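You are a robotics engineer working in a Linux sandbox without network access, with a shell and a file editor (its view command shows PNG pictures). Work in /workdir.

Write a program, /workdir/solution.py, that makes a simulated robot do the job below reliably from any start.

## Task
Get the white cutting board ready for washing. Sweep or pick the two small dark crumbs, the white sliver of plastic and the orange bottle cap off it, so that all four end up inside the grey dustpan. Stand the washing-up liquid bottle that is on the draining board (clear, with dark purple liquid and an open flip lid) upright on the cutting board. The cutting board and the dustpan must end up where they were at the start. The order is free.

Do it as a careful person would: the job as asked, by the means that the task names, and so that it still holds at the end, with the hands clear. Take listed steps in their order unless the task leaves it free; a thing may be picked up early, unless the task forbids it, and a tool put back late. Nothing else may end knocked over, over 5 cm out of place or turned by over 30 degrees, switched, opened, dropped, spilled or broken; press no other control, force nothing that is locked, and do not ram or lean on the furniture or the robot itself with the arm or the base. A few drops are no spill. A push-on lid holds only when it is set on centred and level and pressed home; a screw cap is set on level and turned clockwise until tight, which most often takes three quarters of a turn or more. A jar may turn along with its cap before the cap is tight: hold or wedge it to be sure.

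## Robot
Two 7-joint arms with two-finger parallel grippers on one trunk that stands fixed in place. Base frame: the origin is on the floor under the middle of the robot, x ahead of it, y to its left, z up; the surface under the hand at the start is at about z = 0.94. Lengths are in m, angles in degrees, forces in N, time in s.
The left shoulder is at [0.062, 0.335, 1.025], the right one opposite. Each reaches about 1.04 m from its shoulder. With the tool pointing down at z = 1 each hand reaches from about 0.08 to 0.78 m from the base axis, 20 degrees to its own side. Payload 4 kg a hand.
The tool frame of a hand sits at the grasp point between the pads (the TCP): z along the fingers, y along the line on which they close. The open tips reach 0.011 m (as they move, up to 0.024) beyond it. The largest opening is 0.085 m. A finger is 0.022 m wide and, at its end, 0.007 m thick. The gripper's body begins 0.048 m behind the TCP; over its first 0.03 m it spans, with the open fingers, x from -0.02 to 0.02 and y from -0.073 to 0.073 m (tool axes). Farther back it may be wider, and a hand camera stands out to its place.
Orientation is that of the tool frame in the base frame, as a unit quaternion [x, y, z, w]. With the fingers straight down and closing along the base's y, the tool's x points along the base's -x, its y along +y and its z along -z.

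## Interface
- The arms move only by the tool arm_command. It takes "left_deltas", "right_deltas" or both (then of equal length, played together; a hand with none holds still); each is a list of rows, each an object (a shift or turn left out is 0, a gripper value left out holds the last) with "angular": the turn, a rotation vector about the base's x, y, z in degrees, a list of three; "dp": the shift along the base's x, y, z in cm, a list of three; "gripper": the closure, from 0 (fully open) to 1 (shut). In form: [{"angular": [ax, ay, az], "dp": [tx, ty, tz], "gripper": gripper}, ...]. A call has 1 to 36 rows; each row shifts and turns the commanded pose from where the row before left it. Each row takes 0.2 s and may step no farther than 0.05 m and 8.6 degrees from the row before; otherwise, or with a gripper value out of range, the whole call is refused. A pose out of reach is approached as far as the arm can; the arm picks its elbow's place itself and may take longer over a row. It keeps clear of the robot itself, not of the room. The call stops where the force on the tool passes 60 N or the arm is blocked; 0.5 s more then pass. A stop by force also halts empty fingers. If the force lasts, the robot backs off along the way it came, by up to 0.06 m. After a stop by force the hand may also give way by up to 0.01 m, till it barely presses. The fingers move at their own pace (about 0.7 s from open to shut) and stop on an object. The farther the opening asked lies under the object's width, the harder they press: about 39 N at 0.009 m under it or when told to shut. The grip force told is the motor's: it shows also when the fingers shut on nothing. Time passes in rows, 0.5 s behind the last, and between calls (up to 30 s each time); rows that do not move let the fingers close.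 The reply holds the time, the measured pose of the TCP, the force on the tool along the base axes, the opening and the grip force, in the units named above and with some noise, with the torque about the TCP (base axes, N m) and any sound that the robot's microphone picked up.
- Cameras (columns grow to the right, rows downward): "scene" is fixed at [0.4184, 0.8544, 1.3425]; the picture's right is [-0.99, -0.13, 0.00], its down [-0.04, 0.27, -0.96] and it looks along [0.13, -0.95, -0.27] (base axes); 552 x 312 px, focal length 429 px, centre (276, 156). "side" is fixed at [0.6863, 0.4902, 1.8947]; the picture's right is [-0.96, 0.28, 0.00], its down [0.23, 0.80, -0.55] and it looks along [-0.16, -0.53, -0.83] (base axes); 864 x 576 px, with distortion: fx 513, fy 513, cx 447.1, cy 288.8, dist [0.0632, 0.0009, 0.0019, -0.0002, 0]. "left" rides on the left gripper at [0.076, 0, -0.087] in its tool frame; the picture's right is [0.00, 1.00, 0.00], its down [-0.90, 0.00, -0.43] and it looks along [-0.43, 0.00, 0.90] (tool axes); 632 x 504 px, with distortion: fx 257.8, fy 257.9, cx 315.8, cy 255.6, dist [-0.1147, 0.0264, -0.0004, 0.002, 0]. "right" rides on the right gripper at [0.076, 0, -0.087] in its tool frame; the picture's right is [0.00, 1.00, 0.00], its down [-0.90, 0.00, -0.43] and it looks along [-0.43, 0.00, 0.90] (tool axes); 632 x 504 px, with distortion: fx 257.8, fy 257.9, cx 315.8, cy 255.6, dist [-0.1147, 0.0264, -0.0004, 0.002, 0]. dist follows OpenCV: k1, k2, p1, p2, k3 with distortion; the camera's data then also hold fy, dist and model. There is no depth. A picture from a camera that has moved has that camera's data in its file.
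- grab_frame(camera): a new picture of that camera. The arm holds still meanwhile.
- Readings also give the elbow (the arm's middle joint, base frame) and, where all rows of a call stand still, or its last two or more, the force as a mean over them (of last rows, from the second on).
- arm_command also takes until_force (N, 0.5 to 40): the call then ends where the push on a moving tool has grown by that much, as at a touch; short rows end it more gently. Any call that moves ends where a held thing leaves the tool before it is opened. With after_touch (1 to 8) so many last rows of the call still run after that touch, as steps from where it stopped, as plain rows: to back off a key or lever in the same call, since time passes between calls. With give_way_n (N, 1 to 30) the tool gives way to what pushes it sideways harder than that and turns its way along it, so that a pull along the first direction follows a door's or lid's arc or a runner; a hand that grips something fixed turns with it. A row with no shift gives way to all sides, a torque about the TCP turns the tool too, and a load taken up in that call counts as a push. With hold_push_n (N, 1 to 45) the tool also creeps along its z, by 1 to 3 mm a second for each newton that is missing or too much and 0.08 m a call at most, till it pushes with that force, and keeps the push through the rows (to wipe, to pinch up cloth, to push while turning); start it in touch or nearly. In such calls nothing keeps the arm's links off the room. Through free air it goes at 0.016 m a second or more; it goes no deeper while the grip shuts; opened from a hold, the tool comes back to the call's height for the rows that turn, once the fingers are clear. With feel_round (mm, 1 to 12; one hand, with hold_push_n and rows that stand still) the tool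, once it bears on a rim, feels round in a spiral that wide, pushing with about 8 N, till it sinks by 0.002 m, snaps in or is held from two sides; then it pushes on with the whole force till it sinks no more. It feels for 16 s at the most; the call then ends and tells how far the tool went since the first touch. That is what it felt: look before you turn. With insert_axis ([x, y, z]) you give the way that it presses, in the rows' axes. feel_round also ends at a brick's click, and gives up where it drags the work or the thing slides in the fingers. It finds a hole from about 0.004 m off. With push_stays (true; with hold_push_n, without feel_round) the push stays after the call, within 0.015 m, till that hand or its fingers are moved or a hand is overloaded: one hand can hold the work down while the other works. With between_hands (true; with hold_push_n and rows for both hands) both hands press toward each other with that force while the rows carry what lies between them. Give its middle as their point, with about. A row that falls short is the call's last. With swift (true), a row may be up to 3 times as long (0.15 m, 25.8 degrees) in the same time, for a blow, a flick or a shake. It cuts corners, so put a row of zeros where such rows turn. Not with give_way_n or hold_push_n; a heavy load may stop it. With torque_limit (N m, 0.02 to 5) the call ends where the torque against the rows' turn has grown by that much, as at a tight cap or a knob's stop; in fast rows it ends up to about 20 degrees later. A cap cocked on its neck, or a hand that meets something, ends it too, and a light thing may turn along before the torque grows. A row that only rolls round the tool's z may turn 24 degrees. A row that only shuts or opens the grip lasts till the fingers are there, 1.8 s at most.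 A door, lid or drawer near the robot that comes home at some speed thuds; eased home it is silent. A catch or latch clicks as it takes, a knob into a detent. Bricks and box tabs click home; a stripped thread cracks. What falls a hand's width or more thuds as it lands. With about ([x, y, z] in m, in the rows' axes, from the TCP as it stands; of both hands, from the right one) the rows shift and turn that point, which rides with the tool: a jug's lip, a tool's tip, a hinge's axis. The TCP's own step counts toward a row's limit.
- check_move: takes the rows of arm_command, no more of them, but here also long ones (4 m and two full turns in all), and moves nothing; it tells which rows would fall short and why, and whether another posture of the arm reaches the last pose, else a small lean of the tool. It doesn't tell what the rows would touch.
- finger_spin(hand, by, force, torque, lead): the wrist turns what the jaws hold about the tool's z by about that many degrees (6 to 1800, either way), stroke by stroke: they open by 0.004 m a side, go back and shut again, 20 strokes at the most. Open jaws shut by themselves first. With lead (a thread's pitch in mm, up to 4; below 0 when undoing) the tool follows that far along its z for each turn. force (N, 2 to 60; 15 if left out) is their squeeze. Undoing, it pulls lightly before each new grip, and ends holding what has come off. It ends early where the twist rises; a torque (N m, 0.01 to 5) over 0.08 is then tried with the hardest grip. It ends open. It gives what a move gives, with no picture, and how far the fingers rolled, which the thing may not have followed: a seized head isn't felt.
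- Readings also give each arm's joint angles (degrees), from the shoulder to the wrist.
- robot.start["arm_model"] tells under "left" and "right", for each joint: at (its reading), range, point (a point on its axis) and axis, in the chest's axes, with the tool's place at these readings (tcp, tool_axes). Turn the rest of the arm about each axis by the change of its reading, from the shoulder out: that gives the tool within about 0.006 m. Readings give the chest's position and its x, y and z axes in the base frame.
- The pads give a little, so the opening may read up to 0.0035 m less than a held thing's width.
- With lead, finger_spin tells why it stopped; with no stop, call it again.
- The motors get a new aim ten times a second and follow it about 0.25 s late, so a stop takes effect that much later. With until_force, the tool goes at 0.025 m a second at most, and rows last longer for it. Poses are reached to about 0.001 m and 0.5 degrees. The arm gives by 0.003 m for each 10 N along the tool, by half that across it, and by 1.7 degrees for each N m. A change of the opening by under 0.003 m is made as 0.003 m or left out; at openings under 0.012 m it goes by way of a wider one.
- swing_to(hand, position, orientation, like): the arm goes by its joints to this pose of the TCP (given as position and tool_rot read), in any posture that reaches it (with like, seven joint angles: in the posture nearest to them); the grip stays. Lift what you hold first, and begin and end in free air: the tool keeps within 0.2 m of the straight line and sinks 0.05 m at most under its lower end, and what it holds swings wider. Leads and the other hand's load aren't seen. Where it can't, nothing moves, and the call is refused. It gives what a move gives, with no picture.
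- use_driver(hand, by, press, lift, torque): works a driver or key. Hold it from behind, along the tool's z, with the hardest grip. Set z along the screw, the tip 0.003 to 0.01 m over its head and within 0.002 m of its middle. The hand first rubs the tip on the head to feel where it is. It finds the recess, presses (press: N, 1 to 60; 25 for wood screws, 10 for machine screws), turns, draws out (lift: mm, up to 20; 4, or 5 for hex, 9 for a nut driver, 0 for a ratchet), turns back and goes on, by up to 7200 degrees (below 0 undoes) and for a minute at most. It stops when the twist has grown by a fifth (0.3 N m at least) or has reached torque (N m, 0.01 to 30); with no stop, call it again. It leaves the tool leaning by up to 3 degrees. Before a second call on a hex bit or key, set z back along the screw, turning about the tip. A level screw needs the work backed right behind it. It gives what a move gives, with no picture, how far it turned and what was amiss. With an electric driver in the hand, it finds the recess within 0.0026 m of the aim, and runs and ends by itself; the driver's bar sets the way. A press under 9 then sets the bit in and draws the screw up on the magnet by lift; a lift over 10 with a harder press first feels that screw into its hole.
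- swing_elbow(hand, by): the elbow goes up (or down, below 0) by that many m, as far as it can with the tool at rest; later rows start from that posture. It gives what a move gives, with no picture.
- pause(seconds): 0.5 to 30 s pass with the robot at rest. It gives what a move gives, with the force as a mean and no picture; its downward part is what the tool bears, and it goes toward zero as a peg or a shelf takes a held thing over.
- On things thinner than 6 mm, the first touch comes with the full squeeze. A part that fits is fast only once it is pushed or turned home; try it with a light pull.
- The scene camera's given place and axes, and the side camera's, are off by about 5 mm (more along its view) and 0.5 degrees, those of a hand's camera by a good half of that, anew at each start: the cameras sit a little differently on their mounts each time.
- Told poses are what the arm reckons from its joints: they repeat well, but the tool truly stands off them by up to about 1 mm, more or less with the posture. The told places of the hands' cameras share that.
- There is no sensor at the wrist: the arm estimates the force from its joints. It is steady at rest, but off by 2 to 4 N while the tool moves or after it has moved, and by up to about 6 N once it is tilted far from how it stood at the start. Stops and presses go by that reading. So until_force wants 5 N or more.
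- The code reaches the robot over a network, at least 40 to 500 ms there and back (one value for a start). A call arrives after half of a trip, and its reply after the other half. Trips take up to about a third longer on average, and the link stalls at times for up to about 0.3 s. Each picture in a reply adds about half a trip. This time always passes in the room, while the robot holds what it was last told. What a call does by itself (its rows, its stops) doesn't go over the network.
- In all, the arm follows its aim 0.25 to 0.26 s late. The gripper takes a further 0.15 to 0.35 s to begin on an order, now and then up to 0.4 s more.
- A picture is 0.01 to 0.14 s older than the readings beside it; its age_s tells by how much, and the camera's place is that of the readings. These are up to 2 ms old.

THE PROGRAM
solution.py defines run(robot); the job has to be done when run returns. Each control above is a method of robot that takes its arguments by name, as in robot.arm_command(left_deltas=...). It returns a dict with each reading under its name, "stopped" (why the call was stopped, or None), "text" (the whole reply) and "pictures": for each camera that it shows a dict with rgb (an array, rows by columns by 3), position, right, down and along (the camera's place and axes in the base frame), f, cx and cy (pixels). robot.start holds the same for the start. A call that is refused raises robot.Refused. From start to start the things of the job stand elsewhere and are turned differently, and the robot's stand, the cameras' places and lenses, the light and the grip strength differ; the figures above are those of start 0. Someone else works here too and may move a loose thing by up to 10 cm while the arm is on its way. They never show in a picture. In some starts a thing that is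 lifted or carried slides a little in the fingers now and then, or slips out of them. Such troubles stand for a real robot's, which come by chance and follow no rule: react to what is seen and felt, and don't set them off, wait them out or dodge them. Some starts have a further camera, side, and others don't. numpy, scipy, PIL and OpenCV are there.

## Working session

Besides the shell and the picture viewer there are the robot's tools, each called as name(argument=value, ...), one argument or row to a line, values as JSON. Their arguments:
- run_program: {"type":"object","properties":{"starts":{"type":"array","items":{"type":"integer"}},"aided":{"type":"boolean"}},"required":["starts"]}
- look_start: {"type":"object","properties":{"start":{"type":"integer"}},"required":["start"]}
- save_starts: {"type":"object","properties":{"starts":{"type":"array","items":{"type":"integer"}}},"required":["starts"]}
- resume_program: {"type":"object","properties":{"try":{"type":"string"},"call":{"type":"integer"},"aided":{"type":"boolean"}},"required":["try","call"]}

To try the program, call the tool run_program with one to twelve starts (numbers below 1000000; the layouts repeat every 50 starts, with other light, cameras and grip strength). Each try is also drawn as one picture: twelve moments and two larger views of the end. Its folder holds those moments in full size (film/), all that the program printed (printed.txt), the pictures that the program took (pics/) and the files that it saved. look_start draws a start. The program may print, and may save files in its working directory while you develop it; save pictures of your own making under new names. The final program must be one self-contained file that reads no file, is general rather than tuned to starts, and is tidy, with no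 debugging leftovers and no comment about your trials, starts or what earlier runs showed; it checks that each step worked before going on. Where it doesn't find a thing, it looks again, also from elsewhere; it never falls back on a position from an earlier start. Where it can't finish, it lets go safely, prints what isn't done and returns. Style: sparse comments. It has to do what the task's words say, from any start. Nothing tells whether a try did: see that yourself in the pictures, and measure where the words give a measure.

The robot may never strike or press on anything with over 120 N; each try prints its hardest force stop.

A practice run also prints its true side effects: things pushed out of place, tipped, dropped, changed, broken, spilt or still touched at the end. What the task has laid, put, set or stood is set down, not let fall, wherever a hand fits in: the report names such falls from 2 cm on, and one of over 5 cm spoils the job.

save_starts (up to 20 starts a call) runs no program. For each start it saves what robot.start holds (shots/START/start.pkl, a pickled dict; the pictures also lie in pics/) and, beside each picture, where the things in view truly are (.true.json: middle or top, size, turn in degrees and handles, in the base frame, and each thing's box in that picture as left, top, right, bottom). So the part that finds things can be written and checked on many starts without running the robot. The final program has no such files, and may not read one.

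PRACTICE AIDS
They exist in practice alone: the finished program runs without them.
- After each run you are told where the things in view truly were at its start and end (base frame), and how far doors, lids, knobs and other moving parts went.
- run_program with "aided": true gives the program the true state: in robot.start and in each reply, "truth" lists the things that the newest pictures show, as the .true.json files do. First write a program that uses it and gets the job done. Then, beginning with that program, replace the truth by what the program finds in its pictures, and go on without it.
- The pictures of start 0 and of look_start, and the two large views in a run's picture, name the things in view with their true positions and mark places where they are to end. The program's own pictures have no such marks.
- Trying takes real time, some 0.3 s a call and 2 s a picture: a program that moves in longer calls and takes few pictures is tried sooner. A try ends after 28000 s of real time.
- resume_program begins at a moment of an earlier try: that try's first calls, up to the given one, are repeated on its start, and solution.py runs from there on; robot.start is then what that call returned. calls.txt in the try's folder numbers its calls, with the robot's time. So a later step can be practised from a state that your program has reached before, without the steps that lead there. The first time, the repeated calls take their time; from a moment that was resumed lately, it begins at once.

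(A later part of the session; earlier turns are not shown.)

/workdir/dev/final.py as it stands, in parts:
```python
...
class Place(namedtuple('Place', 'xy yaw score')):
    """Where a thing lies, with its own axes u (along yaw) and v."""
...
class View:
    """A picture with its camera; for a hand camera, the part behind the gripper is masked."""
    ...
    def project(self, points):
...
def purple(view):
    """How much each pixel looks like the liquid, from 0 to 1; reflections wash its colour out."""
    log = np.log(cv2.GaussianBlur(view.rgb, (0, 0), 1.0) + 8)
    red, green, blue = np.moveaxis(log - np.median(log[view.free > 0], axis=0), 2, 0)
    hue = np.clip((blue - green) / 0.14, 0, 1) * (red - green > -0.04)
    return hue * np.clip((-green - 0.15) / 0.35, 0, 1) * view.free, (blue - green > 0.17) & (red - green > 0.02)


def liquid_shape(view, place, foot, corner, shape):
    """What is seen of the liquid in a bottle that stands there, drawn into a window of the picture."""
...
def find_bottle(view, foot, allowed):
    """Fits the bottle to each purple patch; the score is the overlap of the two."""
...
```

View /workdir/pics/strip.png

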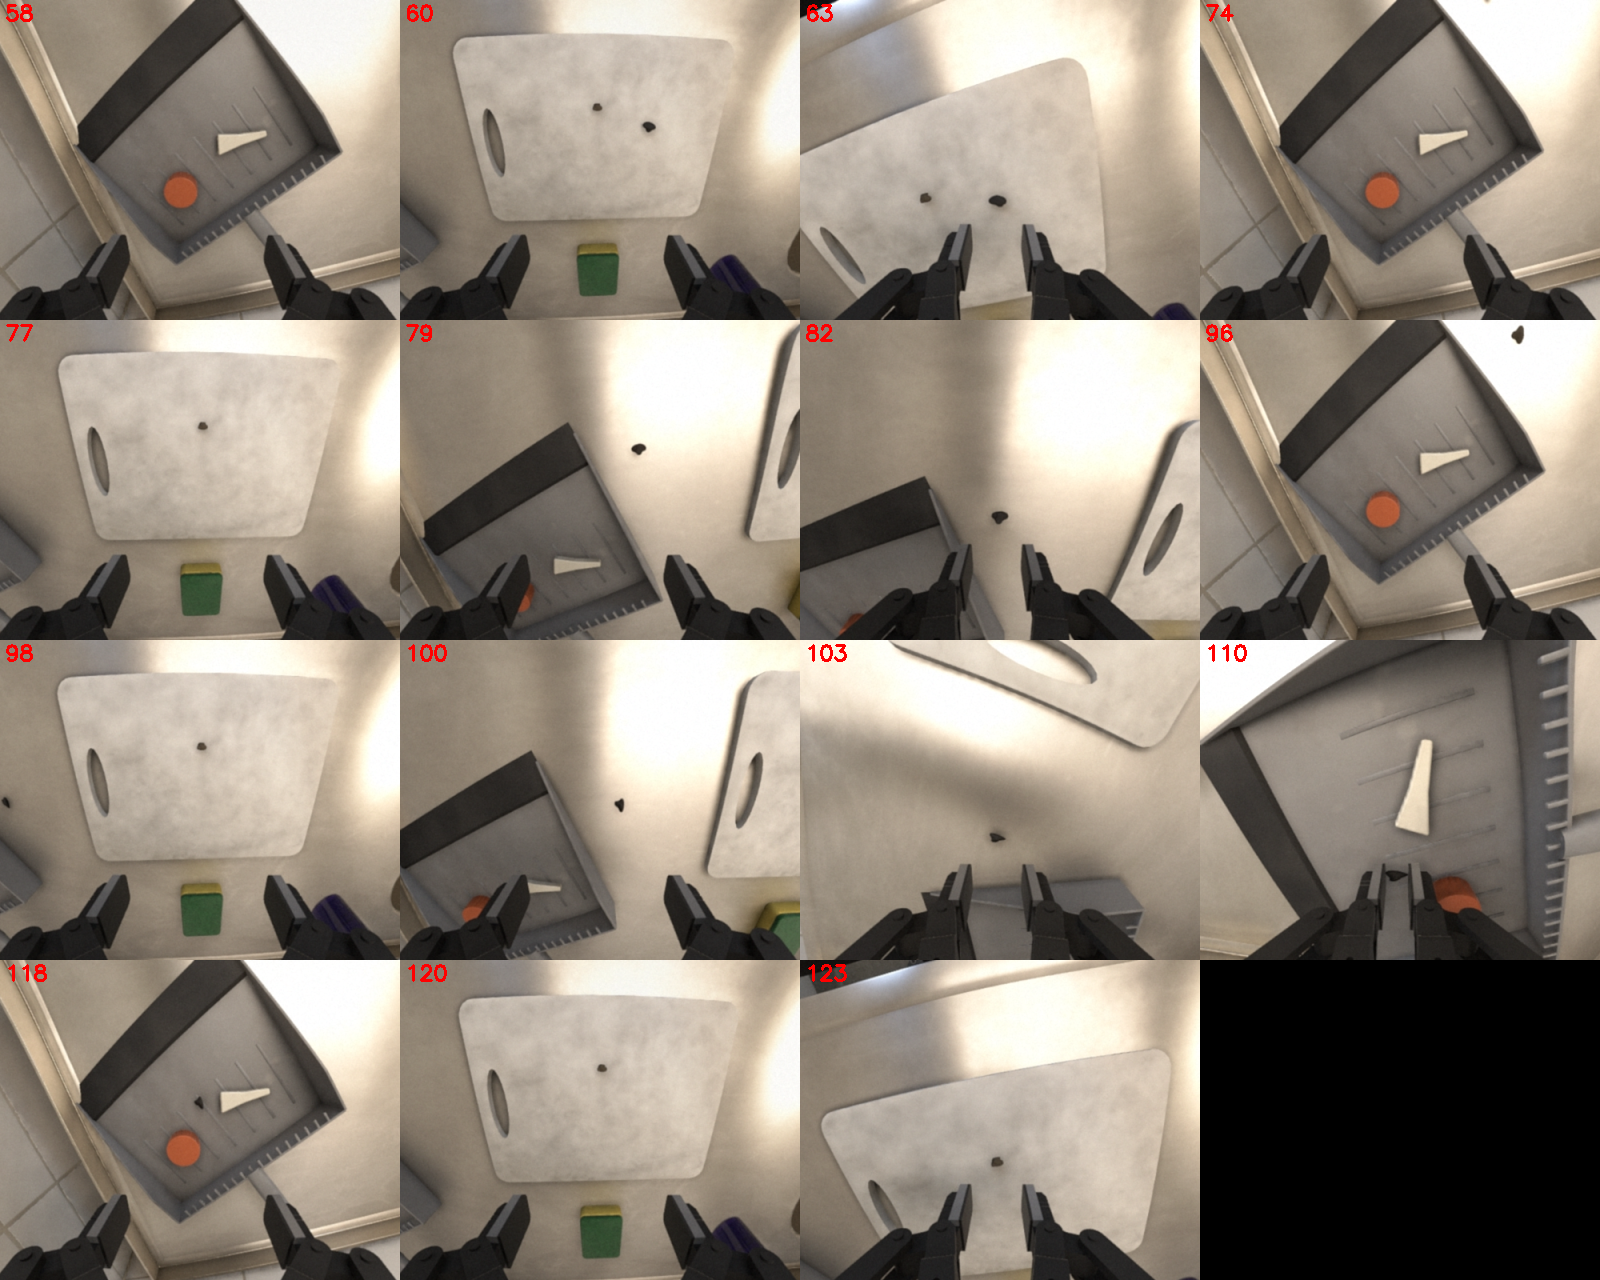

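run_program(
  starts=[30,31,32,33,34,35,36,37,38,39],
  aided=false,
)

```text
start 30: the program ran to its end; ended at 174 s after 106 calls; force stops 0; side effects: none; picture: runs/025_start30/film.png
truly, at the start (base frame, m): crumb middle [0.482, 0.04, 0.954], turned -90.0 degrees; dustpan middle [0.587, -0.382, 0.972], turned -13.0 degrees; crumb middle [0.461, -0.02, 0.954], turned -90.0 degrees; plastic scrap middle [0.469, -0.1, 0.955], turned -90.0 degrees; plant feed bottle cap middle [0.56, 0.01, 0.963], turned -90.0 degrees; washing-up liquid bottle middle [0.64, 0.224, 1.041], turned -150.0 degrees; plastic board middle [0.5, -0.02, 0.945], turned -90.0 degrees; washing-up liquid bottle flip lid middle [0.626, 0.249, 1.146], turned to 176.0 degrees (shut 0.0, open 185.0); washing-up liquid bottle cap middle [0.64, 0.224, 1.143], turned -150.0 degrees
truly, at the end (base frame, m): crumb middle [0.636, -0.394, 0.947], turned -90.0 degrees; dustpan middle [0.587, -0.382, 0.972], turned -13.0 degrees; crumb middle [0.596, -0.384, 0.946], turned -100.0 degrees; plastic scrap middle [0.605, -0.444, 0.948], turned -88.0 degrees; plant feed bottle cap middle [0.627, -0.342, 0.956], turned -90.0 degrees; washing-up liquid bottle middle [0.64, 0.224, 1.041], turned -150.0 degrees; plastic board middle [0.5, -0.02, 0.945], turned -90.0 degrees; washing-up liquid bottle flip lid middle [0.626, 0.249, 1.146], turned to 176.0 degrees (shut 0.0, open 185.0); washing-up liquid bottle cap middle [0.64, 0.224, 1.143], turned -150.0 degrees; tap lever middle [0.749, 0.464, 1.25], turned to -0.0 degrees (shut 0.0, open 26.0); tap temperature swivel middle [0.777, 0.464, 1.245], turned to 0.0 degrees (shut -45.0, open 45.0); tap spout middle [0.719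, 0.521, 1.138], turned to -27.8 degrees (shut -75.0, open 75.0)
truly, parts that move: washing-up liquid bottle flip lid turns from 0 (shut) to 185 (open) degrees: 176 at the start, 176 to 176 on the way, 176 at the end; kitchen light switch turns from -5 (shut) to 5 (open) degrees: 5 at the start, 5 to 5 on the way, 5 at the end; tap lever turns from 0 (shut) to 26 (open) degrees: -0 at the start, -0 to -0 on the way, -0 at the end; tap spout turns from -75 (shut) to 75 (open) degrees: -27.8 at the start, -27.8 to -27.8 on the way, -27.8 at the end; tap temperature swivel turns from -45 (shut) to 45 (open) degrees: 0 at the start, 0 to 0 on the way, 0 at the end
Trouble: the bottle was lost from sight
Not done: the bottle is not seen standing on the cutting board.

start 31: the program ran to its end; ended at 221 s after 140 calls; force stops 0; side effects: none; picture: runs/025_start31/film.png
truly, at the start (base frame, m): crumb middle [0.532, 0.04, 0.954], turned -90.0 degrees; dustpan middle [0.666, -0.412, 0.972], turned -160.0 degrees; crumb middle [0.511, -0.02, 0.954], turned -90.0 degrees; plastic scrap middle [0.519, -0.1, 0.955], turned -90.0 degrees; plant feed bottle cap middle [0.61, 0.01, 0.963], turned -90.0 degrees; washing-up liquid bottle middle [0.899, 0.22, 1.041], turned 22.0 degrees; plastic board middle [0.55, -0.02, 0.945], turned -90.0 degrees
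truly, at the end (base frame, m): crumb middle [0.587, -0.395, 0.947], turned -159.0 degrees; dustpan middle [0.666, -0.412, 0.972], turned -160.0 degrees; plastic scrap middle [0.62, -0.373, 0.948], turned -88.0 degrees; plant feed bottle cap middle [0.657, -0.47, 0.956], turned -90.0 degrees; washing-up liquid bottle middle [0.548, -0.004, 1.052], turned -24.0 degrees; plastic board middle [0.55, -0.02, 0.945], turned -90.0 degrees; washing-up liquid bottle cap middle [0.548, -0.004, 1.154], turned -24.0 degrees; washing-up liquid bottle flip lid middle [0.537, -0.03, 1.157], turned to 176.2 degrees (shut 0.0, open 185.0); sponge middle [0.76, -0.02, 0.956]; kitchen light switch middle [0.935, -0.009, 1.281], turned to 5.0 degrees (shut -5.0, open 5.0)
truly, parts that move: kitchen light switch turns from -5 (shut) to 5 (open) degrees: 5 at the start, 5 to 5 on the way, 5 at the end; washing-up liquid bottle flip lid turns from 0 (shut) to 185 (open) degrees: 176 at the start, 176 to 176.2 on the way, 176.2 at the end; tap lever turns from 0 (shut) to 26 (open) degrees: -0 at the start, -0 to -0 on the way, -0 at the end; tap temperature swivel turns from -45 (shut) to 45 (open) degrees: 0 at the start, 0 to 0 on the way, 0 at the end; tap spout turns from -75 (shut) to 75 (open) degrees: -27.8 at the start, -27.8 to -27.8 on the way, -27.8 at the end

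start 32: the program ran to its end; ended at 202 s after 138 calls; force stops 0; side effects: none; picture: runs/025_start32/film.png
truly, at the start (base frame, m): crumb middle [0.432, 0.09, 0.954], turned -90.0 degrees; dustpan middle [0.491, -0.315, 0.972], turned 95.0 degrees; crumb middle [0.411, 0.03, 0.954], turned -90.0 degrees; plastic scrap middle [0.419, -0.05, 0.955], turned -90.0 degrees; plant feed bottle cap middle [0.51, 0.06, 0.963], turned -90.0 degrees; washing-up liquid bottle middle [0.644, 0.265, 1.041], turned -62.0 degrees; plastic board middle [0.45, 0.03, 0.945], turned -90.0 degrees; washing-up liquid bottle flip lid middle [0.619, 0.251, 1.146], turned to 176.0 degrees (shut 0.0, open 185.0); washing-up liquid bottle cap middle [0.644, 0.265, 1.143], turned -62.0 degrees; sponge middle [0.66, 0.03, 0.956]
truly, at the end (base frame, m): crumb middle [0.489, -0.274, 0.947], turned -89.0 degrees; dustpan middle [0.491, -0.315, 0.972], turned 95.0 degrees; crumb middle [0.506, -0.243, 0.946], turned -89.0 degrees; plastic scrap middle [0.54, -0.283, 0.948], turned -90.0 degrees; plant feed bottle cap middle [0.438, -0.291, 0.956], turned -91.0 degrees; washing-up liquid bottle middle [0.452, 0.049, 1.052], turned -102.0 degrees; plastic board middle [0.45, 0.03, 0.945], turned -90.0 degrees; washing-up liquid bottle flip lid middle [0.424, 0.055, 1.157], turned to 176.2 degrees (shut 0.0, open 185.0); washing-up liquid bottle cap middle [0.452, 0.049, 1.154], turned -102.0 degrees; sponge middle [0.66, 0.03, 0.956]; kitchen light switch middle [0.835, 0.041, 1.281], turned to 5.0 degrees (shut -5.0, open 5.0); tap lever middle [0.699, 0.514, 1.25], turned to -0.0 degrees (shut 0.0, open 26.0)
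truly, parts that move: washing-up liquid bottle flip lid turns from 0 (shut) to 185 (open) degrees: 176 at the start, 176 to 176.2 on the way, 176.2 at the end; tap lever turns from 0 (shut) to 26 (open) degrees: -0 at the start, -0 to -0 on the way, -0 at the end; tap spout turns from -75 (shut) to 75 (open) degrees: -27.8 at the start, -27.8 to -27.8 on the way, -27.8 at the end; kitchen light switch turns from -5 (shut) to 5 (open) degrees: 5 at the start, 5 to 5 on the way, 5 at the end; tap temperature swivel turns from -45 (shut) to 45 (open) degrees: 0 at the start, 0 to 0 on the way, 0 at the end

start 33: the program ran to its end; ended at 209 s after 143 calls; force stops 0; side effects: none; picture: runs/025_start33/film.png
truly, at the start (base frame, m): crumb middle [0.432, 0.04, 0.954], turned -90.0 degrees; dustpan middle [0.613, -0.427, 0.972], turned 7.0 degrees; crumb middle [0.411, -0.02, 0.954], turned -90.0 degrees; plastic scrap middle [0.419, -0.1, 0.955], turned -90.0 degrees; plant feed bottle cap middle [0.51, 0.01, 0.963], turned -90.0 degrees; washing-up liquid bottle middle [0.702, 0.275, 1.041], turned 162.0 degrees; plastic board middle [0.45, -0.02, 0.945], turned -90.0 degrees; washing-up liquid bottle cap middle [0.702, 0.275, 1.143], turned 162.0 degrees; washing-up liquid bottle flip lid middle [0.711, 0.302, 1.146], turned to 176.0 degrees (shut 0.0, open 185.0); sponge middle [0.66, -0.02, 0.956]
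truly, at the end (base frame, m): crumb middle [0.672, -0.419, 0.947], turned -88.0 degrees; dustpan middle [0.613, -0.427, 0.972], turned 7.0 degrees; plastic scrap middle [0.651, -0.474, 0.948], turned -92.0 degrees; plant feed bottle cap middle [0.637, -0.376, 0.956], turned -90.0 degrees; washing-up liquid bottle middle [0.454, -0.002, 1.052], turned 114.0 degrees; plastic board middle [0.453, -0.018, 0.945], turned -89.0 degrees; washing-up liquid bottle flip lid middle [0.48, 0.01, 1.157], turned to 176.2 degrees (shut 0.0, open 185.0); washing-up liquid bottle cap middle [0.454, -0.002, 1.154], turned 114.0 degrees; sponge middle [0.66, -0.02, 0.956]; kitchen light switch middle [0.835, -0.009, 1.281], turned to 5.0 degrees (shut -5.0, open 5.0); tap lever middle [0.699, 0.464, 1.25], turned to -0.0 degrees (shut 0.0, open 26.0)
truly, parts that move: washing-up liquid bottle flip lid turns from 0 (shut) to 185 (open) degrees: 176 at the start, 176 to 176.2 on the way, 176.2 at the end; tap lever turns from 0 (shut) to 26 (open) degrees: -0 at the start, -0 to -0 on the way, -0 at the end; tap spout turns from -75 (shut) to 75 (open) degrees: -27.8 at the start, -27.8 to -27.8 on the way, -27.8 at the end; tap temperature swivel turns from -45 (shut) to 45 (open) degrees: 0 at the start, 0 to 0 on the way, 0 at the end; kitchen light switch turns from -5 (shut) to 5 (open) degrees: 5 at the start, 5 to 5 on the way, 5 at the end

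start 34: the program ran to its end; ended at 210 s after 142 calls; force stops 0; side effects: none; picture: runs/025_start34/film.png
truly, at the start (base frame, m): crumb middle [0.482, 0.09, 0.954], turned -90.0 degrees; dustpan middle [0.57, -0.405, 0.972], turned 5.0 degrees; crumb middle [0.461, 0.03, 0.954], turned -90.0 degrees; plastic scrap middle [0.469, -0.05, 0.955], turned -90.0 degrees; plant feed bottle cap middle [0.56, 0.06, 0.963], turned -90.0 degrees; washing-up liquid bottle middle [0.784, 0.283, 1.041], turned 67.0 degrees; plastic board middle [0.5, 0.03, 0.945], turned -90.0 degrees; sponge middle [0.71, 0.03, 0.956]
truly, at the end (base frame, m): crumb middle [0.63, -0.399, 0.947], turned -89.0 degrees; dustpan middle [0.57, -0.405, 0.972], turned 5.0 degrees; crumb middle [0.579, -0.403, 0.946], turned -107.0 degrees; plastic scrap middle [0.606, -0.452, 0.948], turned -91.0 degrees; plant feed bottle cap middle [0.598, -0.354, 0.956], turned -91.0 degrees; washing-up liquid bottle middle [0.504, 0.048, 1.052], turned 15.0 degrees; plastic board middle [0.501, 0.03, 0.945], turned -90.0 degrees; washing-up liquid bottle cap middle [0.504, 0.048, 1.154], turned 15.0 degrees; washing-up liquid bottle flip lid middle [0.511, 0.021, 1.157], turned to 176.2 degrees (shut 0.0, open 185.0); sponge middle [0.71, 0.03, 0.956]; kitchen light switch middle [0.885, 0.041, 1.281], turned to 5.0 degrees (shut -5.0, open 5.0); tap lever middle [0.749, 0.514, 1.25], turned to -0.0 degrees (shut 0.0, open 26.0)
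truly, parts that move: washing-up liquid bottle flip lid turns from 0 (shut) to 185 (open) degrees: 176 at the start, 176 to 176.2 on the way, 176.2 at the end; kitchen light switch turns from -5 (shut) to 5 (open) degrees: 5 at the start, 5 to 5 on the way, 5 at the end; tap lever turns from 0 (shut) to 26 (open) degrees: -0 at the start, -0 to -0 on the way, -0 at the end; tap temperature swivel turns from -45 (shut) to 45 (open) degrees: 0 at the start, 0 to 0 on the way, 0 at the end; tap spout turns from -75 (shut) to 75 (open) degrees: -27.8 at the start, -27.8 to -27.8 on the way, -27.8 at the end

start 35: the program ran to its end; ended at 223 s after 142 calls; force stops 0; side effects: none; picture: runs/025_start35/film.png
truly, at the start (base frame, m): crumb middle [0.482, 0.09, 0.954], turned -90.0 degrees; dustpan middle [0.597, -0.39, 0.972], turned 65.0 degrees; crumb middle [0.461, 0.03, 0.954], turned -90.0 degrees; plastic scrap middle [0.469, -0.05, 0.955], turned -90.0 degrees; plant feed bottle cap middle [0.56, 0.06, 0.963], turned -90.0 degrees; washing-up liquid bottle middle [0.834, 0.199, 1.041], turned -162.0 degrees; plastic board middle [0.5, 0.03, 0.945], turned -90.0 degrees
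truly, at the end (base frame, m): crumb middle [0.613, -0.352, 0.947], turned -89.0 degrees; dustpan middle [0.597, -0.39, 0.972], turned 65.0 degrees; crumb middle [0.606, -0.318, 0.947], turned -99.0 degrees; plastic scrap middle [0.654, -0.386, 0.948], turned -90.0 degrees; plant feed bottle cap middle [0.563, -0.343, 0.956], turned -91.0 degrees; washing-up liquid bottle middle [0.501, 0.045, 1.052], turned 130.0 degrees; plastic board middle [0.501, 0.03, 0.945], turned -90.0 degrees; washing-up liquid bottle flip lid middle [0.523, 0.063, 1.157], turned to 176.2 degrees (shut 0.0, open 185.0); washing-up liquid bottle cap middle [0.501, 0.045, 1.154], turned 130.0 degrees; sponge middle [0.71, 0.03, 0.956]; kitchen light switch middle [0.885, 0.041, 1.281], turned to 5.0 degrees (shut -5.0, open 5.0)
truly, parts that move: washing-up liquid bottle flip lid turns from 0 (shut) to 185 (open) degrees: 176 at the start, 176 to 176.2 on the way, 176.2 at the end; kitchen light switch turns from -5 (shut) to 5 (open) degrees: 5 at the start, 5 to 5 on the way, 5 at the end; tap lever turns from 0 (shut) to 26 (open) degrees: -0 at the start, -0 to -0 on the way, -0 at the end; tap temperature swivel turns from -45 (shut) to 45 (open) degrees: 0 at the start, 0 to 0 on the way, 0 at the end; tap spout turns from -75 (shut) to 75 (open) degrees: -27.8 at the start, -27.8 to -27.8 on the way, -27.8 at the end

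start 36: the program ran to its end; ended at 230 s after 135 calls; force stops 0; side effects: none; picture: runs/025_start36/film.png
truly, at the start (base frame, m): crumb middle [0.482, 0.09, 0.954], turned -90.0 degrees; dustpan middle [0.702, -0.344, 0.972], turned -166.0 degrees; crumb middle [0.461, 0.03, 0.954], turned -90.0 degrees; plastic scrap middle [0.469, -0.05, 0.955], turned -90.0 degrees; plant feed bottle cap middle [0.56, 0.06, 0.963], turned -90.0 degrees; washing-up liquid bottle middle [0.38, 0.241, 1.041], turned -146.0 degrees; plastic board middle [0.5, 0.03, 0.945], turned -90.0 degrees; washing-up liquid bottle cap middle [0.38, 0.241, 1.143], turned -146.0 degrees; washing-up liquid bottle flip lid middle [0.364, 0.265, 1.146], turned to 176.0 degrees (shut 0.0, open 185.0); sponge middle [0.71, 0.03, 0.956]
truly, at the end (base frame, m): crumb middle [0.657, -0.356, 0.947], turned -89.0 degrees; dustpan middle [0.702, -0.344, 0.972], turned -166.0 degrees; plastic scrap middle [0.664, -0.302, 0.948], turned -91.0 degrees; plant feed bottle cap middle [0.689, -0.398, 0.956], turned -91.0 degrees; washing-up liquid bottle middle [0.501, 0.05, 1.052], turned -157.0 degrees; plastic board middle [0.5, 0.03, 0.945], turned -90.0 degrees; washing-up liquid bottle cap middle [0.501, 0.05, 1.154], turned -157.0 degrees; washing-up liquid bottle flip lid middle [0.49, 0.076, 1.157], turned to 176.2 degrees (shut 0.0, open 185.0); sponge middle [0.71, 0.03, 0.956]; kitchen light switch middle [0.885, 0.041, 1.281], turned to 5.0 degrees (shut -5.0, open 5.0)
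truly, parts that move: washing-up liquid bottle flip lid turns from 0 (shut) to 185 (open) degrees: 176 at the start, 176 to 176.2 on the way, 176.2 at the end; kitchen light switch turns from -5 (shut) to 5 (open) degrees: 5 at the start, 5 to 5 on the way, 5 at the end

start 37: the program ran to its end; ended at 280 s after 140 calls; force stops 0; side effects: none; picture: runs/025_start37/film.png
truly, at the start (base frame, m): crumb middle [0.483, 0.14, 0.954], turned -90.0 degrees; dustpan middle [0.629, -0.296, 0.972], turned 11.0 degrees; crumb middle [0.461, 0.08, 0.954], turned -90.0 degrees; plastic scrap middle [0.47, 0.0, 0.955], turned -90.0 degrees; plant feed bottle cap middle [0.56, 0.11, 0.963], turned -90.0 degrees; washing-up liquid bottle middle [0.807, 0.245, 1.041], turned 134.0 degrees; plastic board middle [0.5, 0.08, 0.945], turned -90.0 degrees; sponge middle [0.71, 0.08, 0.956]
truly, at the end (base frame, m): crumb middle [0.668, -0.287, 0.947], turned -90.0 degrees; dustpan middle [0.629, -0.296, 0.972], turned 11.0 degrees; plastic scrap middle [0.669, -0.344, 0.948], turned -88.0 degrees; plant feed bottle cap middle [0.647, -0.242, 0.956], turned -92.0 degrees; washing-up liquid bottle middle [0.501, 0.097, 1.052], turned 87.0 degrees; plastic board middle [0.5, 0.08, 0.945], turned -90.0 degrees; washing-up liquid bottle cap middle [0.501, 0.097, 1.154], turned 87.0 degrees; washing-up liquid bottle flip lid middle [0.53, 0.096, 1.157], turned to 176.3 degrees (shut 0.0, open 185.0); sponge middle [0.71, 0.08, 0.956]; kitchen light switch middle [0.885, 0.091, 1.281], turned to 5.0 degrees (shut -5.0, open 5.0)
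truly, parts that move: washing-up liquid bottle flip lid turns from 0 (shut) to 185 (open) degrees: 176 at the start, 176 to 176.3 on the way, 176.3 at the end; kitchen light switch turns from -5 (shut) to 5 (open) degrees: 5 at the start, 5 to 5 on the way, 5 at the end; tap lever turns from 0 (shut) to 26 (open) degrees: -0 at the start, -0 to -0 on the way, -0 at the end; tap temperature swivel turns from -45 (shut) to 45 (open) degrees: 0 at the start, 0 to 0 on the way, 0 at the end; tap spout turns from -75 (shut) to 75 (open) degrees: -27.8 at the start, -27.8 to -27.8 on the way, -27.8 at the end

start 38: the program ran to its end; ended at 221 s after 144 calls; force stops 0; side effects: none; picture: runs/025_start38/film.png
truly, at the start (base frame, m): crumb middle [0.482, 0.09, 0.954], turned -90.0 degrees; dustpan middle [0.548, -0.353, 0.972], turned 111.0 degrees; crumb middle [0.461, 0.03, 0.954], turned -90.0 degrees; plastic scrap middle [0.469, -0.05, 0.955], turned -90.0 degrees; plant feed bottle cap middle [0.56, 0.06, 0.963], turned -90.0 degrees; washing-up liquid bottle middle [0.846, 0.196, 1.041], turned -75.0 degrees; plastic board middle [0.5, 0.03, 0.945], turned -90.0 degrees
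truly, at the end (base frame, m): crumb middle [0.538, -0.316, 0.947], turned -91.0 degrees; dustpan middle [0.548, -0.353, 0.972], turned 111.0 degrees; crumb middle [0.545, -0.282, 0.947], turned -92.0 degrees; plastic scrap middle [0.588, -0.309, 0.948], turned -90.0 degrees; plant feed bottle cap middle [0.494, -0.346, 0.956], turned -91.0 degrees; washing-up liquid bottle middle [0.503, 0.047, 1.052], turned -121.0 degrees; plastic board middle [0.5, 0.03, 0.945], turned -90.0 degrees; washing-up liquid bottle flip lid middle [0.478, 0.062, 1.157], turned to 176.2 degrees (shut 0.0, open 185.0); washing-up liquid bottle cap middle [0.503, 0.047, 1.154], turned -121.0 degrees; sponge middle [0.71, 0.03, 0.956]; kitchen light switch middle [0.885, 0.041, 1.281], turned to 5.0 degrees (shut -5.0, open 5.0); tap lever middle [0.749, 0.514, 1.25], turned to -0.0 degrees (shut 0.0, open 26.0)
truly, parts that move: washing-up liquid bottle flip lid turns from 0 (shut) to 185 (open) degrees: 176 at the start, 176 to 176.2 on the way, 176.2 at the end; kitchen light switch turns from -5 (shut) to 5 (open) degrees: 5 at the start, 5 to 5 on the way, 5 at the end; tap lever turns from 0 (shut) to 26 (open) degrees: -0 at the start, -0 to -0 on the way, -0 at the end; tap temperature swivel turns from -45 (shut) to 45 (open) degrees: 0 at the start, 0 to 0 on the way, 0 at the end; tap spout turns from -75 (shut) to 75 (open) degrees: -27.8 at the start, -27.8 to -27.8 on the way, -27.8 at the end

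start 39: the program ran to its end; ended at 216 s after 138 calls; force stops 0; side effects: none; picture: runs/025_start39/film.png
truly, at the start (base frame, m): crumb middle [0.482, 0.14, 0.954], turned -90.0 degrees; dustpan middle [0.513, -0.295, 0.972], turned -34.0 degrees; crumb middle [0.461, 0.08, 0.954], turned -90.0 degrees; plastic scrap middle [0.469, 0.0, 0.955], turned -90.0 degrees; plant feed bottle cap middle [0.56, 0.11, 0.963], turned -90.0 degrees; washing-up liquid bottle middle [0.772, 0.291, 1.041], turned -147.0 degrees; plastic board middle [0.5, 0.08, 0.945], turned -90.0 degrees
truly, at the end (base frame, m): crumb middle [0.547, -0.319, 0.947], turned -89.0 degrees; dustpan middle [0.513, -0.295, 0.972], turned -34.0 degrees; crumb middle [0.564, -0.344, 0.947], turned -105.0 degrees; plastic scrap middle [0.509, -0.359, 0.948], turned -90.0 degrees; plant feed bottle cap middle [0.566, -0.272, 0.956], turned -91.0 degrees; washing-up liquid bottle middle [0.496, 0.095, 1.052], turned 161.0 degrees; plastic board middle [0.5, 0.08, 0.945], turned -90.0 degrees; washing-up liquid bottle flip lid middle [0.506, 0.122, 1.157], turned to 176.2 degrees (shut 0.0, open 185.0); washing-up liquid bottle cap middle [0.496, 0.095, 1.154], turned 161.0 degrees; sponge middle [0.71, 0.08, 0.956]; kitchen light switch middle [0.885, 0.091, 1.281], turned to 5.0 degrees (shut -5.0, open 5.0)
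truly, parts that move: washing-up liquid bottle flip lid turns from 0 (shut) to 185 (open) degrees: 176 at the start, 176 to 176.2 on the way, 176.2 at the end; kitchen light switch turns from -5 (shut) to 5 (open) degrees: 5 at the start, 5 to 5 on the way, 5 at the end; tap lever turns from 0 (shut) to 26 (open) degrees: -0 at the start, -0 to -0 on the way, -0 at the end; tap spout turns from -75 (shut) to 75 (open) degrees: -27.8 at the start, -27.8 to -27.8 on the way, -27.8 at the end; tap temperature swivel turns from -45 (shut) to 45 (open) degrees: 0 at the start, 0 to 0 on the way, 0 at the end
```

View /workdir/runs/025_start30/film.png

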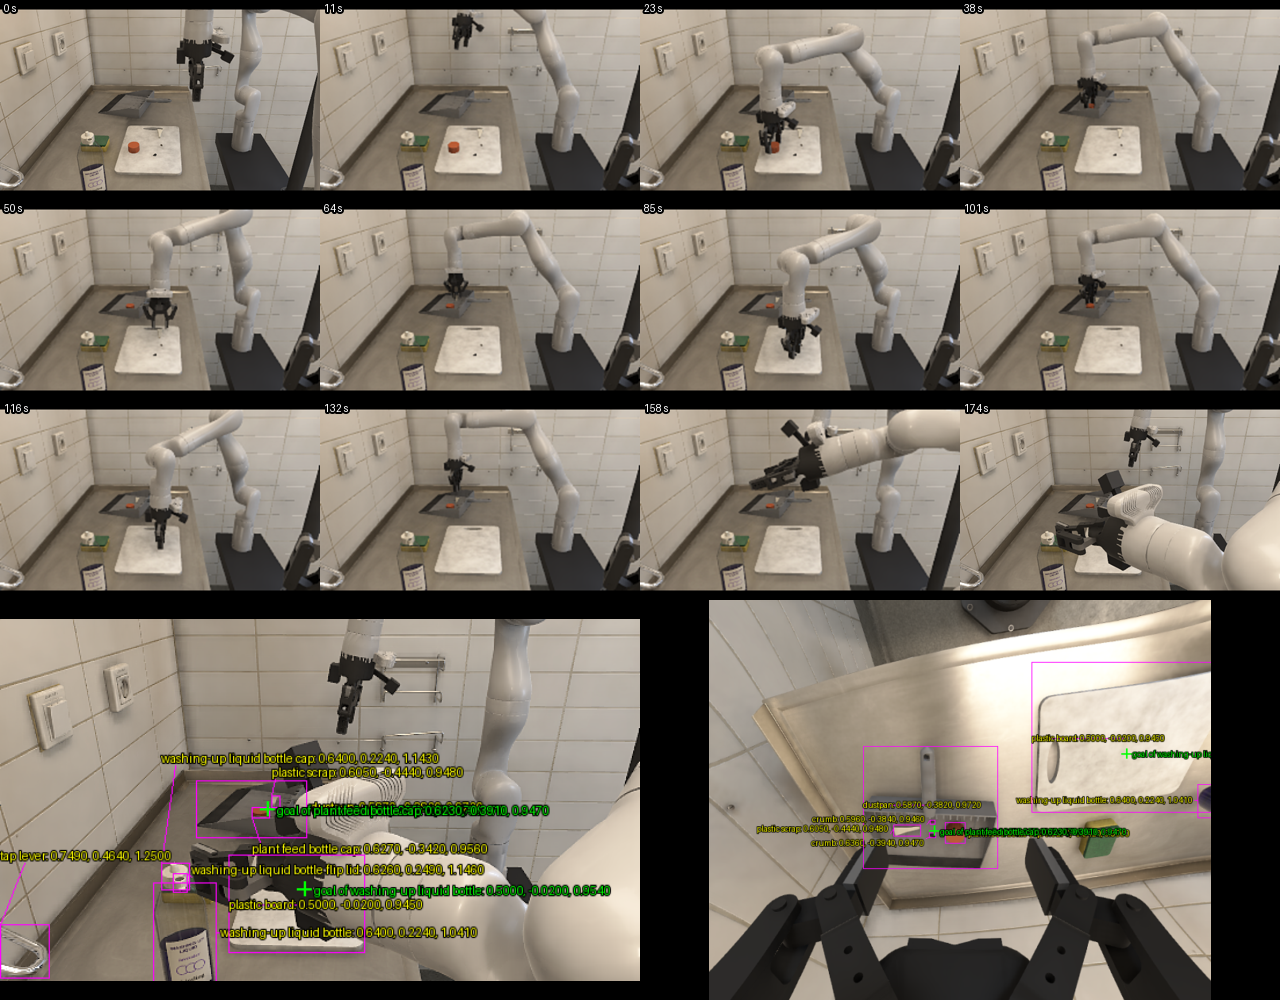

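```bash
cd /workdir && ls runs/025_start30/pics | grep png | tr '\n' ' '; tail -28 runs/025_start30/calls.txt | tr '\n' ';'; cat > dev/strip2.py <<'E'
import sys,glob,json,numpy as np,cv2
r=sys.argv[1]; lo,hi=int(sys.argv[2]),int(sys.argv[3]); tiles=[]
for j in sorted(glob.glob(r+'/pics/*_right.png')+glob.glob(r+'/pics/*_left.png')):
    n=int(j.split('/')[-1][:3])
    if lo<=n<=hi:
        im=cv2.imread(j)
        cv2.putText(im,j.split('/')[-1],(5,20),0,0.7,(0,0,255),2); tiles.append(im)
while len(tiles)%3: tiles.append(tiles[0]*0)
cv2.imwrite('pics/strip.png',np.vstack([np.hstack(tiles[i:i+3]) for i in range(0,len(tiles),3)]))
E
python dev/strip2.py runs/025_start30 101 200
```

```text
000_left.png 000_right.png 000_scene.png 000_side.png 003_left.png 007_right.png 010_right.png 012_right.png 015_right.png 017_right.png 025_right.png 033_right.png 036_right.png 038_right.png 047_right.png 055_right.png 058_right.png 060_right.png 068_right.png 076_right.png 079_right.png 081_right.png 089_right.png 097_right.png 099_right.png 105_left.png 112_left.png 115_left.png 119_left.png 122_left.png 125_left.png 128_left.png 79 137.8 s arm_command;80 137.9 s grab_frame;81 140.6 s arm_command;82 141.6 s arm_command;83 142.4 s arm_command;84 145.6 s arm_command;85 145.7 s grab_frame;86 147.8 s arm_command;87 157.6 s swing_to;88 161.6 s swing_to;89 162.4 s arm_command;90 164.0 s arm_command;91 164.1 s grab_frame;92 165.1 s arm_command;93 165.8 s arm_command;94 165.9 s grab_frame;95 166.9 s arm_command;96 167.9 s arm_command;97 167.9 s grab_frame;98 169.0 s arm_command;99 170.3 s arm_command;100 170.4 s grab_frame;101 171.4 s arm_command;102 172.3 s arm_command;103 172.4 s grab_frame;104 173.4 s arm_command;105 174.2 s arm_command;106 174.3 s grab_frame;
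```

View /workdir/pics/strip.png

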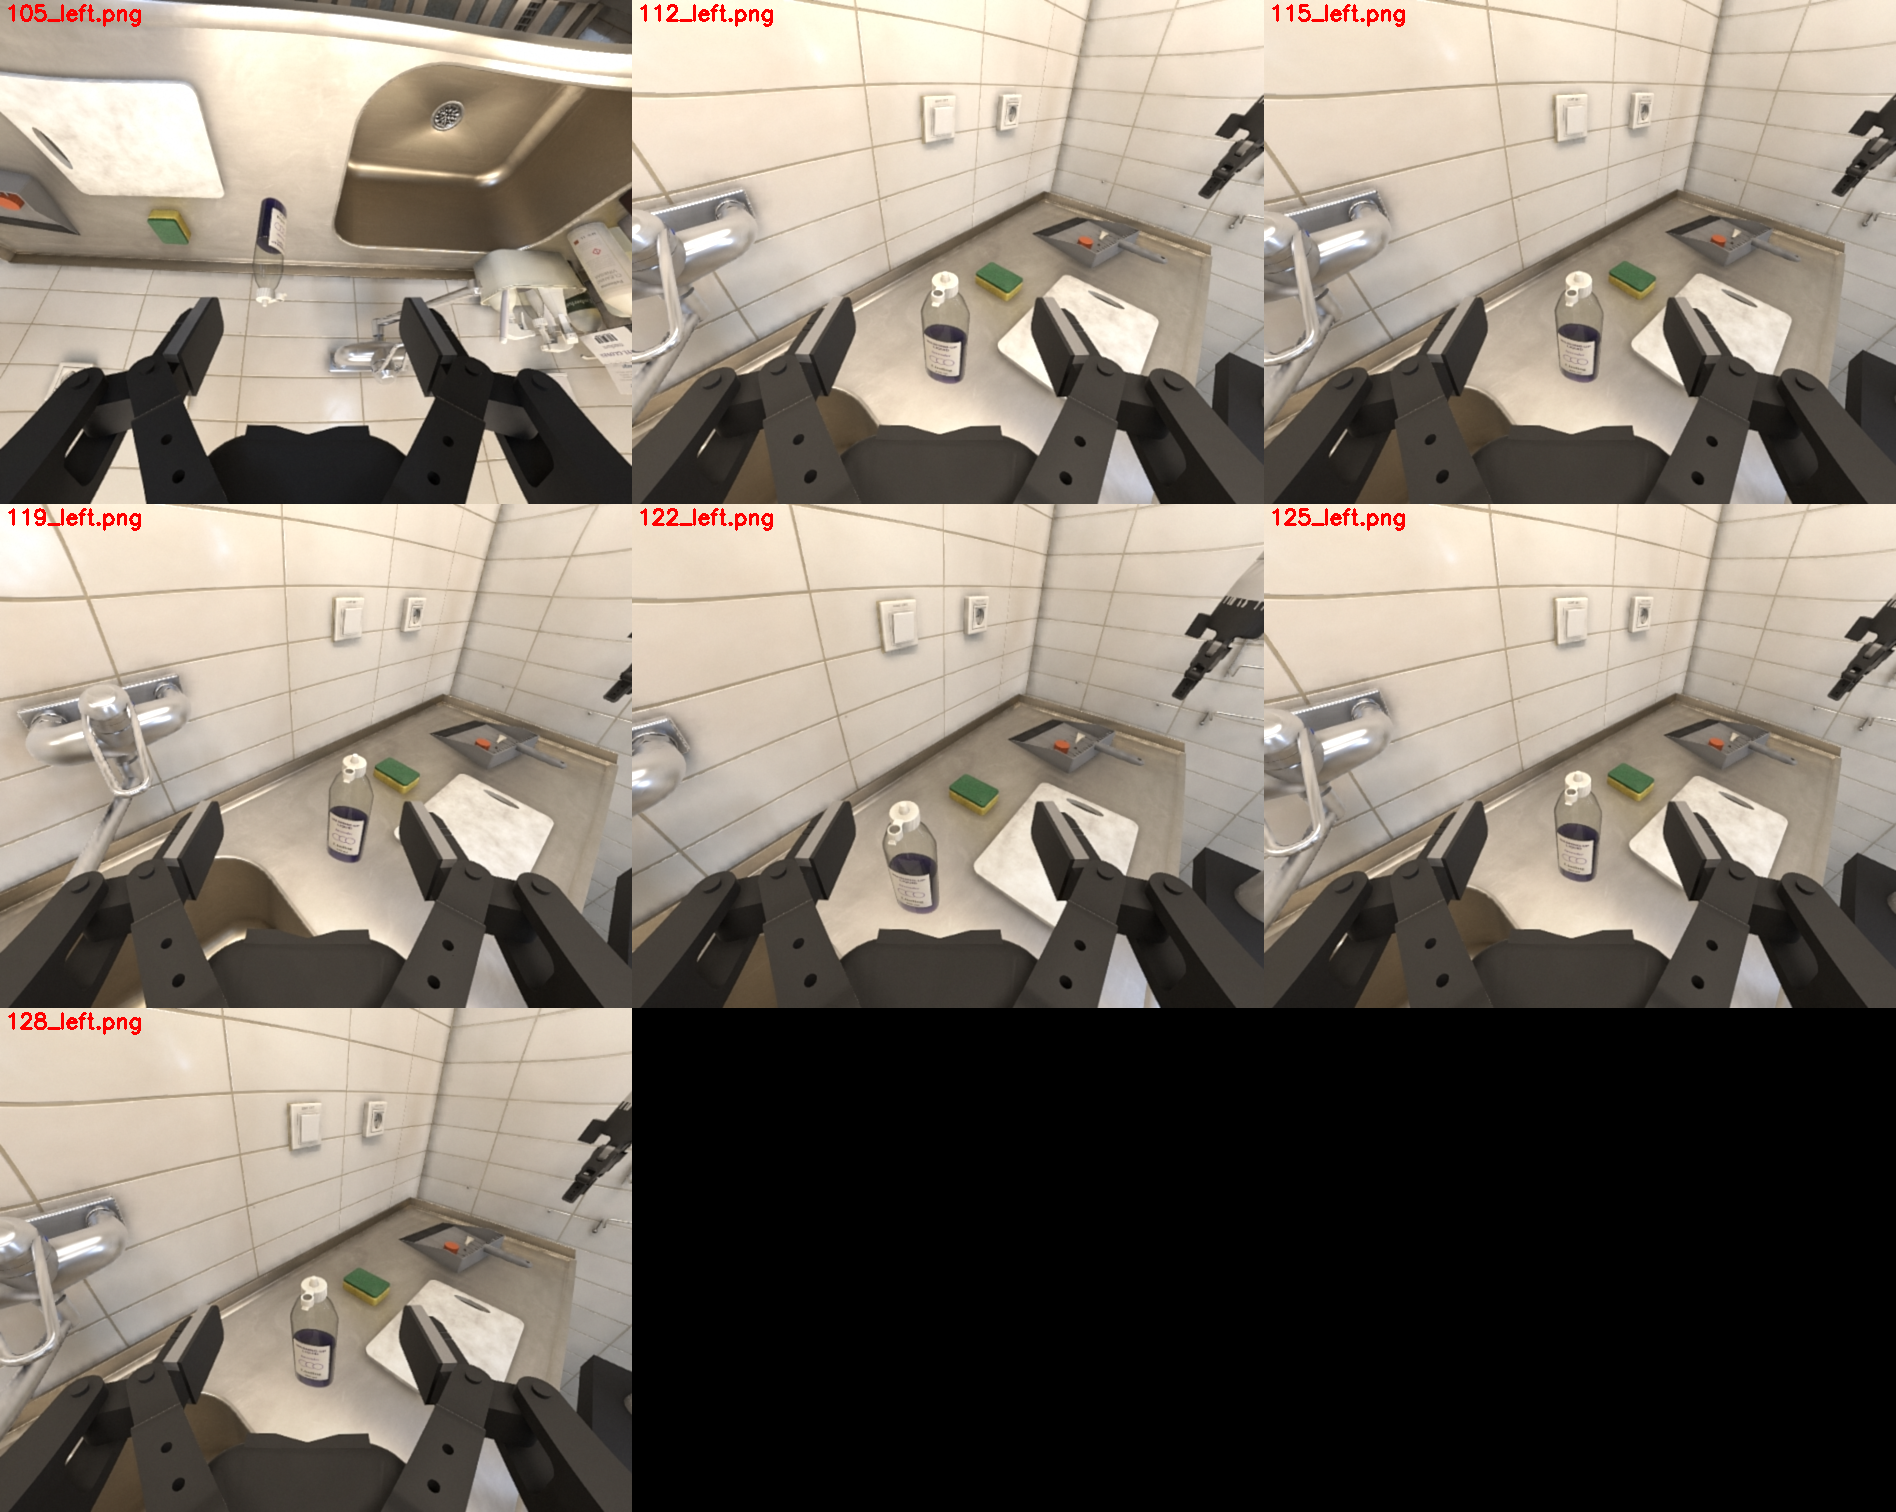

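```bash
cd /workdir && cat > dev/b30.py <<'E'
import sys,json,glob,numpy as np,cv2
sys.path.insert(0,'dev')
import final as F
def load(p,opening=0.085):
    d=json.load(open(p[:-4]+'.json')); d['rgb']=cv2.imread(p)[...,::-1]; return F.View(d,opening)
tiles=[]
for n in (105,112,115,119,122,125,128):
    v=load('runs/025_start30/pics/%03d_left.png'%n)
    b=F.find_bottle(v,0.94,lambda xy:True); print(n,b)
    liq,viv=F.purple(v)
    c=v.project(np.array([0.64,0.224,1.0])).astype(int); w=np.s_[c[1]-60:c[1]+60,c[0]-45:c[0]+45]
    sh=F.liquid_shape(v,b or F.Place(np.array([0.64,0.224]),-150,0),0.94,(0,0),liq.shape)
    tr=F.liquid_shape(v,F.Place(np.array([0.64,0.224]),-150,0),0.94,(0,0),liq.shape)
    t=np.vstack([v.rgb[w][...,::-1]]+[np.dstack([255*x[w]]*3) for x in (liq,viv,sh,tr)]).astype(np.uint8)
    tiles.append(cv2.resize(t,None,fx=2.2,fy=2.2,interpolation=cv2.INTER_NEAREST))
cv2.imwrite('pics/b30.png',np.hstack(tiles))
E
python dev/b30.py; ls dev; cat dev/data.py
```

```text
105 Place(xy=array([0.6439747 , 0.21799163]), yaw=np.float64(206.33668154531014), score=0.7931519034540425)
112 Place(xy=array([0.70393723, 0.1671899 ]), yaw=np.float64(215.50568413101536), score=0.25802447644405835)
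115 Place(xy=array([0.70618088, 0.16701963]), yaw=np.float64(218.47525184478081), score=0.25267327450352184)
119 Place(xy=array([0.64074374, 0.22906398]), yaw=np.float64(208.01994053805657), score=0.5913991900154347)
122 Place(xy=array([0.64107614, 0.22795701]), yaw=np.float64(208.1382518625635), score=0.4595732345911714)
125 Place(xy=array([0.70359476, 0.16399864]), yaw=np.float64(213.6509335653601), score=0.2618033143355153)
128 Place(xy=array([0.70349472, 0.16409413]), yaw=np.float64(220.98123686793943), score=0.2661402269779288)
aided1.py
b30.py
build.sh
cam0.py
check.py
data.py
drop.py
drop2.py
drop_.py
e2.py
ends.py
exp1.py
exp2.py
exp3.py
final.py
first.py
g1.py
k2.py
kin.py
lib0.py
m1.png
m2.png
m3.png
mkdrop.py
mont.py
move.py
p1.py
p2.py
p3.py
p4.py
p5.py
p6.py
p7.py
picks.py
rec.py
show.py
sl.pkl
slid.py
src_v1
src_v2
src_v3
strip.py
strip2.py
summ.py
t2.py
t3.py
t4.py
v1.py
v10.py
v2.py
v3.py
v4.py
v5.py
v6.py
v7.py
v8.py
v9.py
import pickle,glob,numpy as np,os
def runs(pat='runs/*'):
    for r in sorted(glob.glob(pat)):
        if os.path.exists(r+'/data.pkl'): yield r,pickle.load(open(r+'/data.pkl','rb'))
def name(t):
    n=t['name']
    if n=='crumb': n='big' if t['size'][0]>0.0145 else 'small'
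    return {'plastic scrap':'sliver','plant feed bottle cap':'cap','dustpan':'pan','plastic board':'board','washing-up liquid bottle':'bottle'}.get(n,n)
def frames(pat='runs/*'):
    for r,D in runs(pat):
        T={}
        for d in D:
            now={name(t):t for t in d.get('truth') or []}
            T.update(now); d['T']=dict(T); d['now']=now; d['run']=r.split('/')[-1]
            yield d
```

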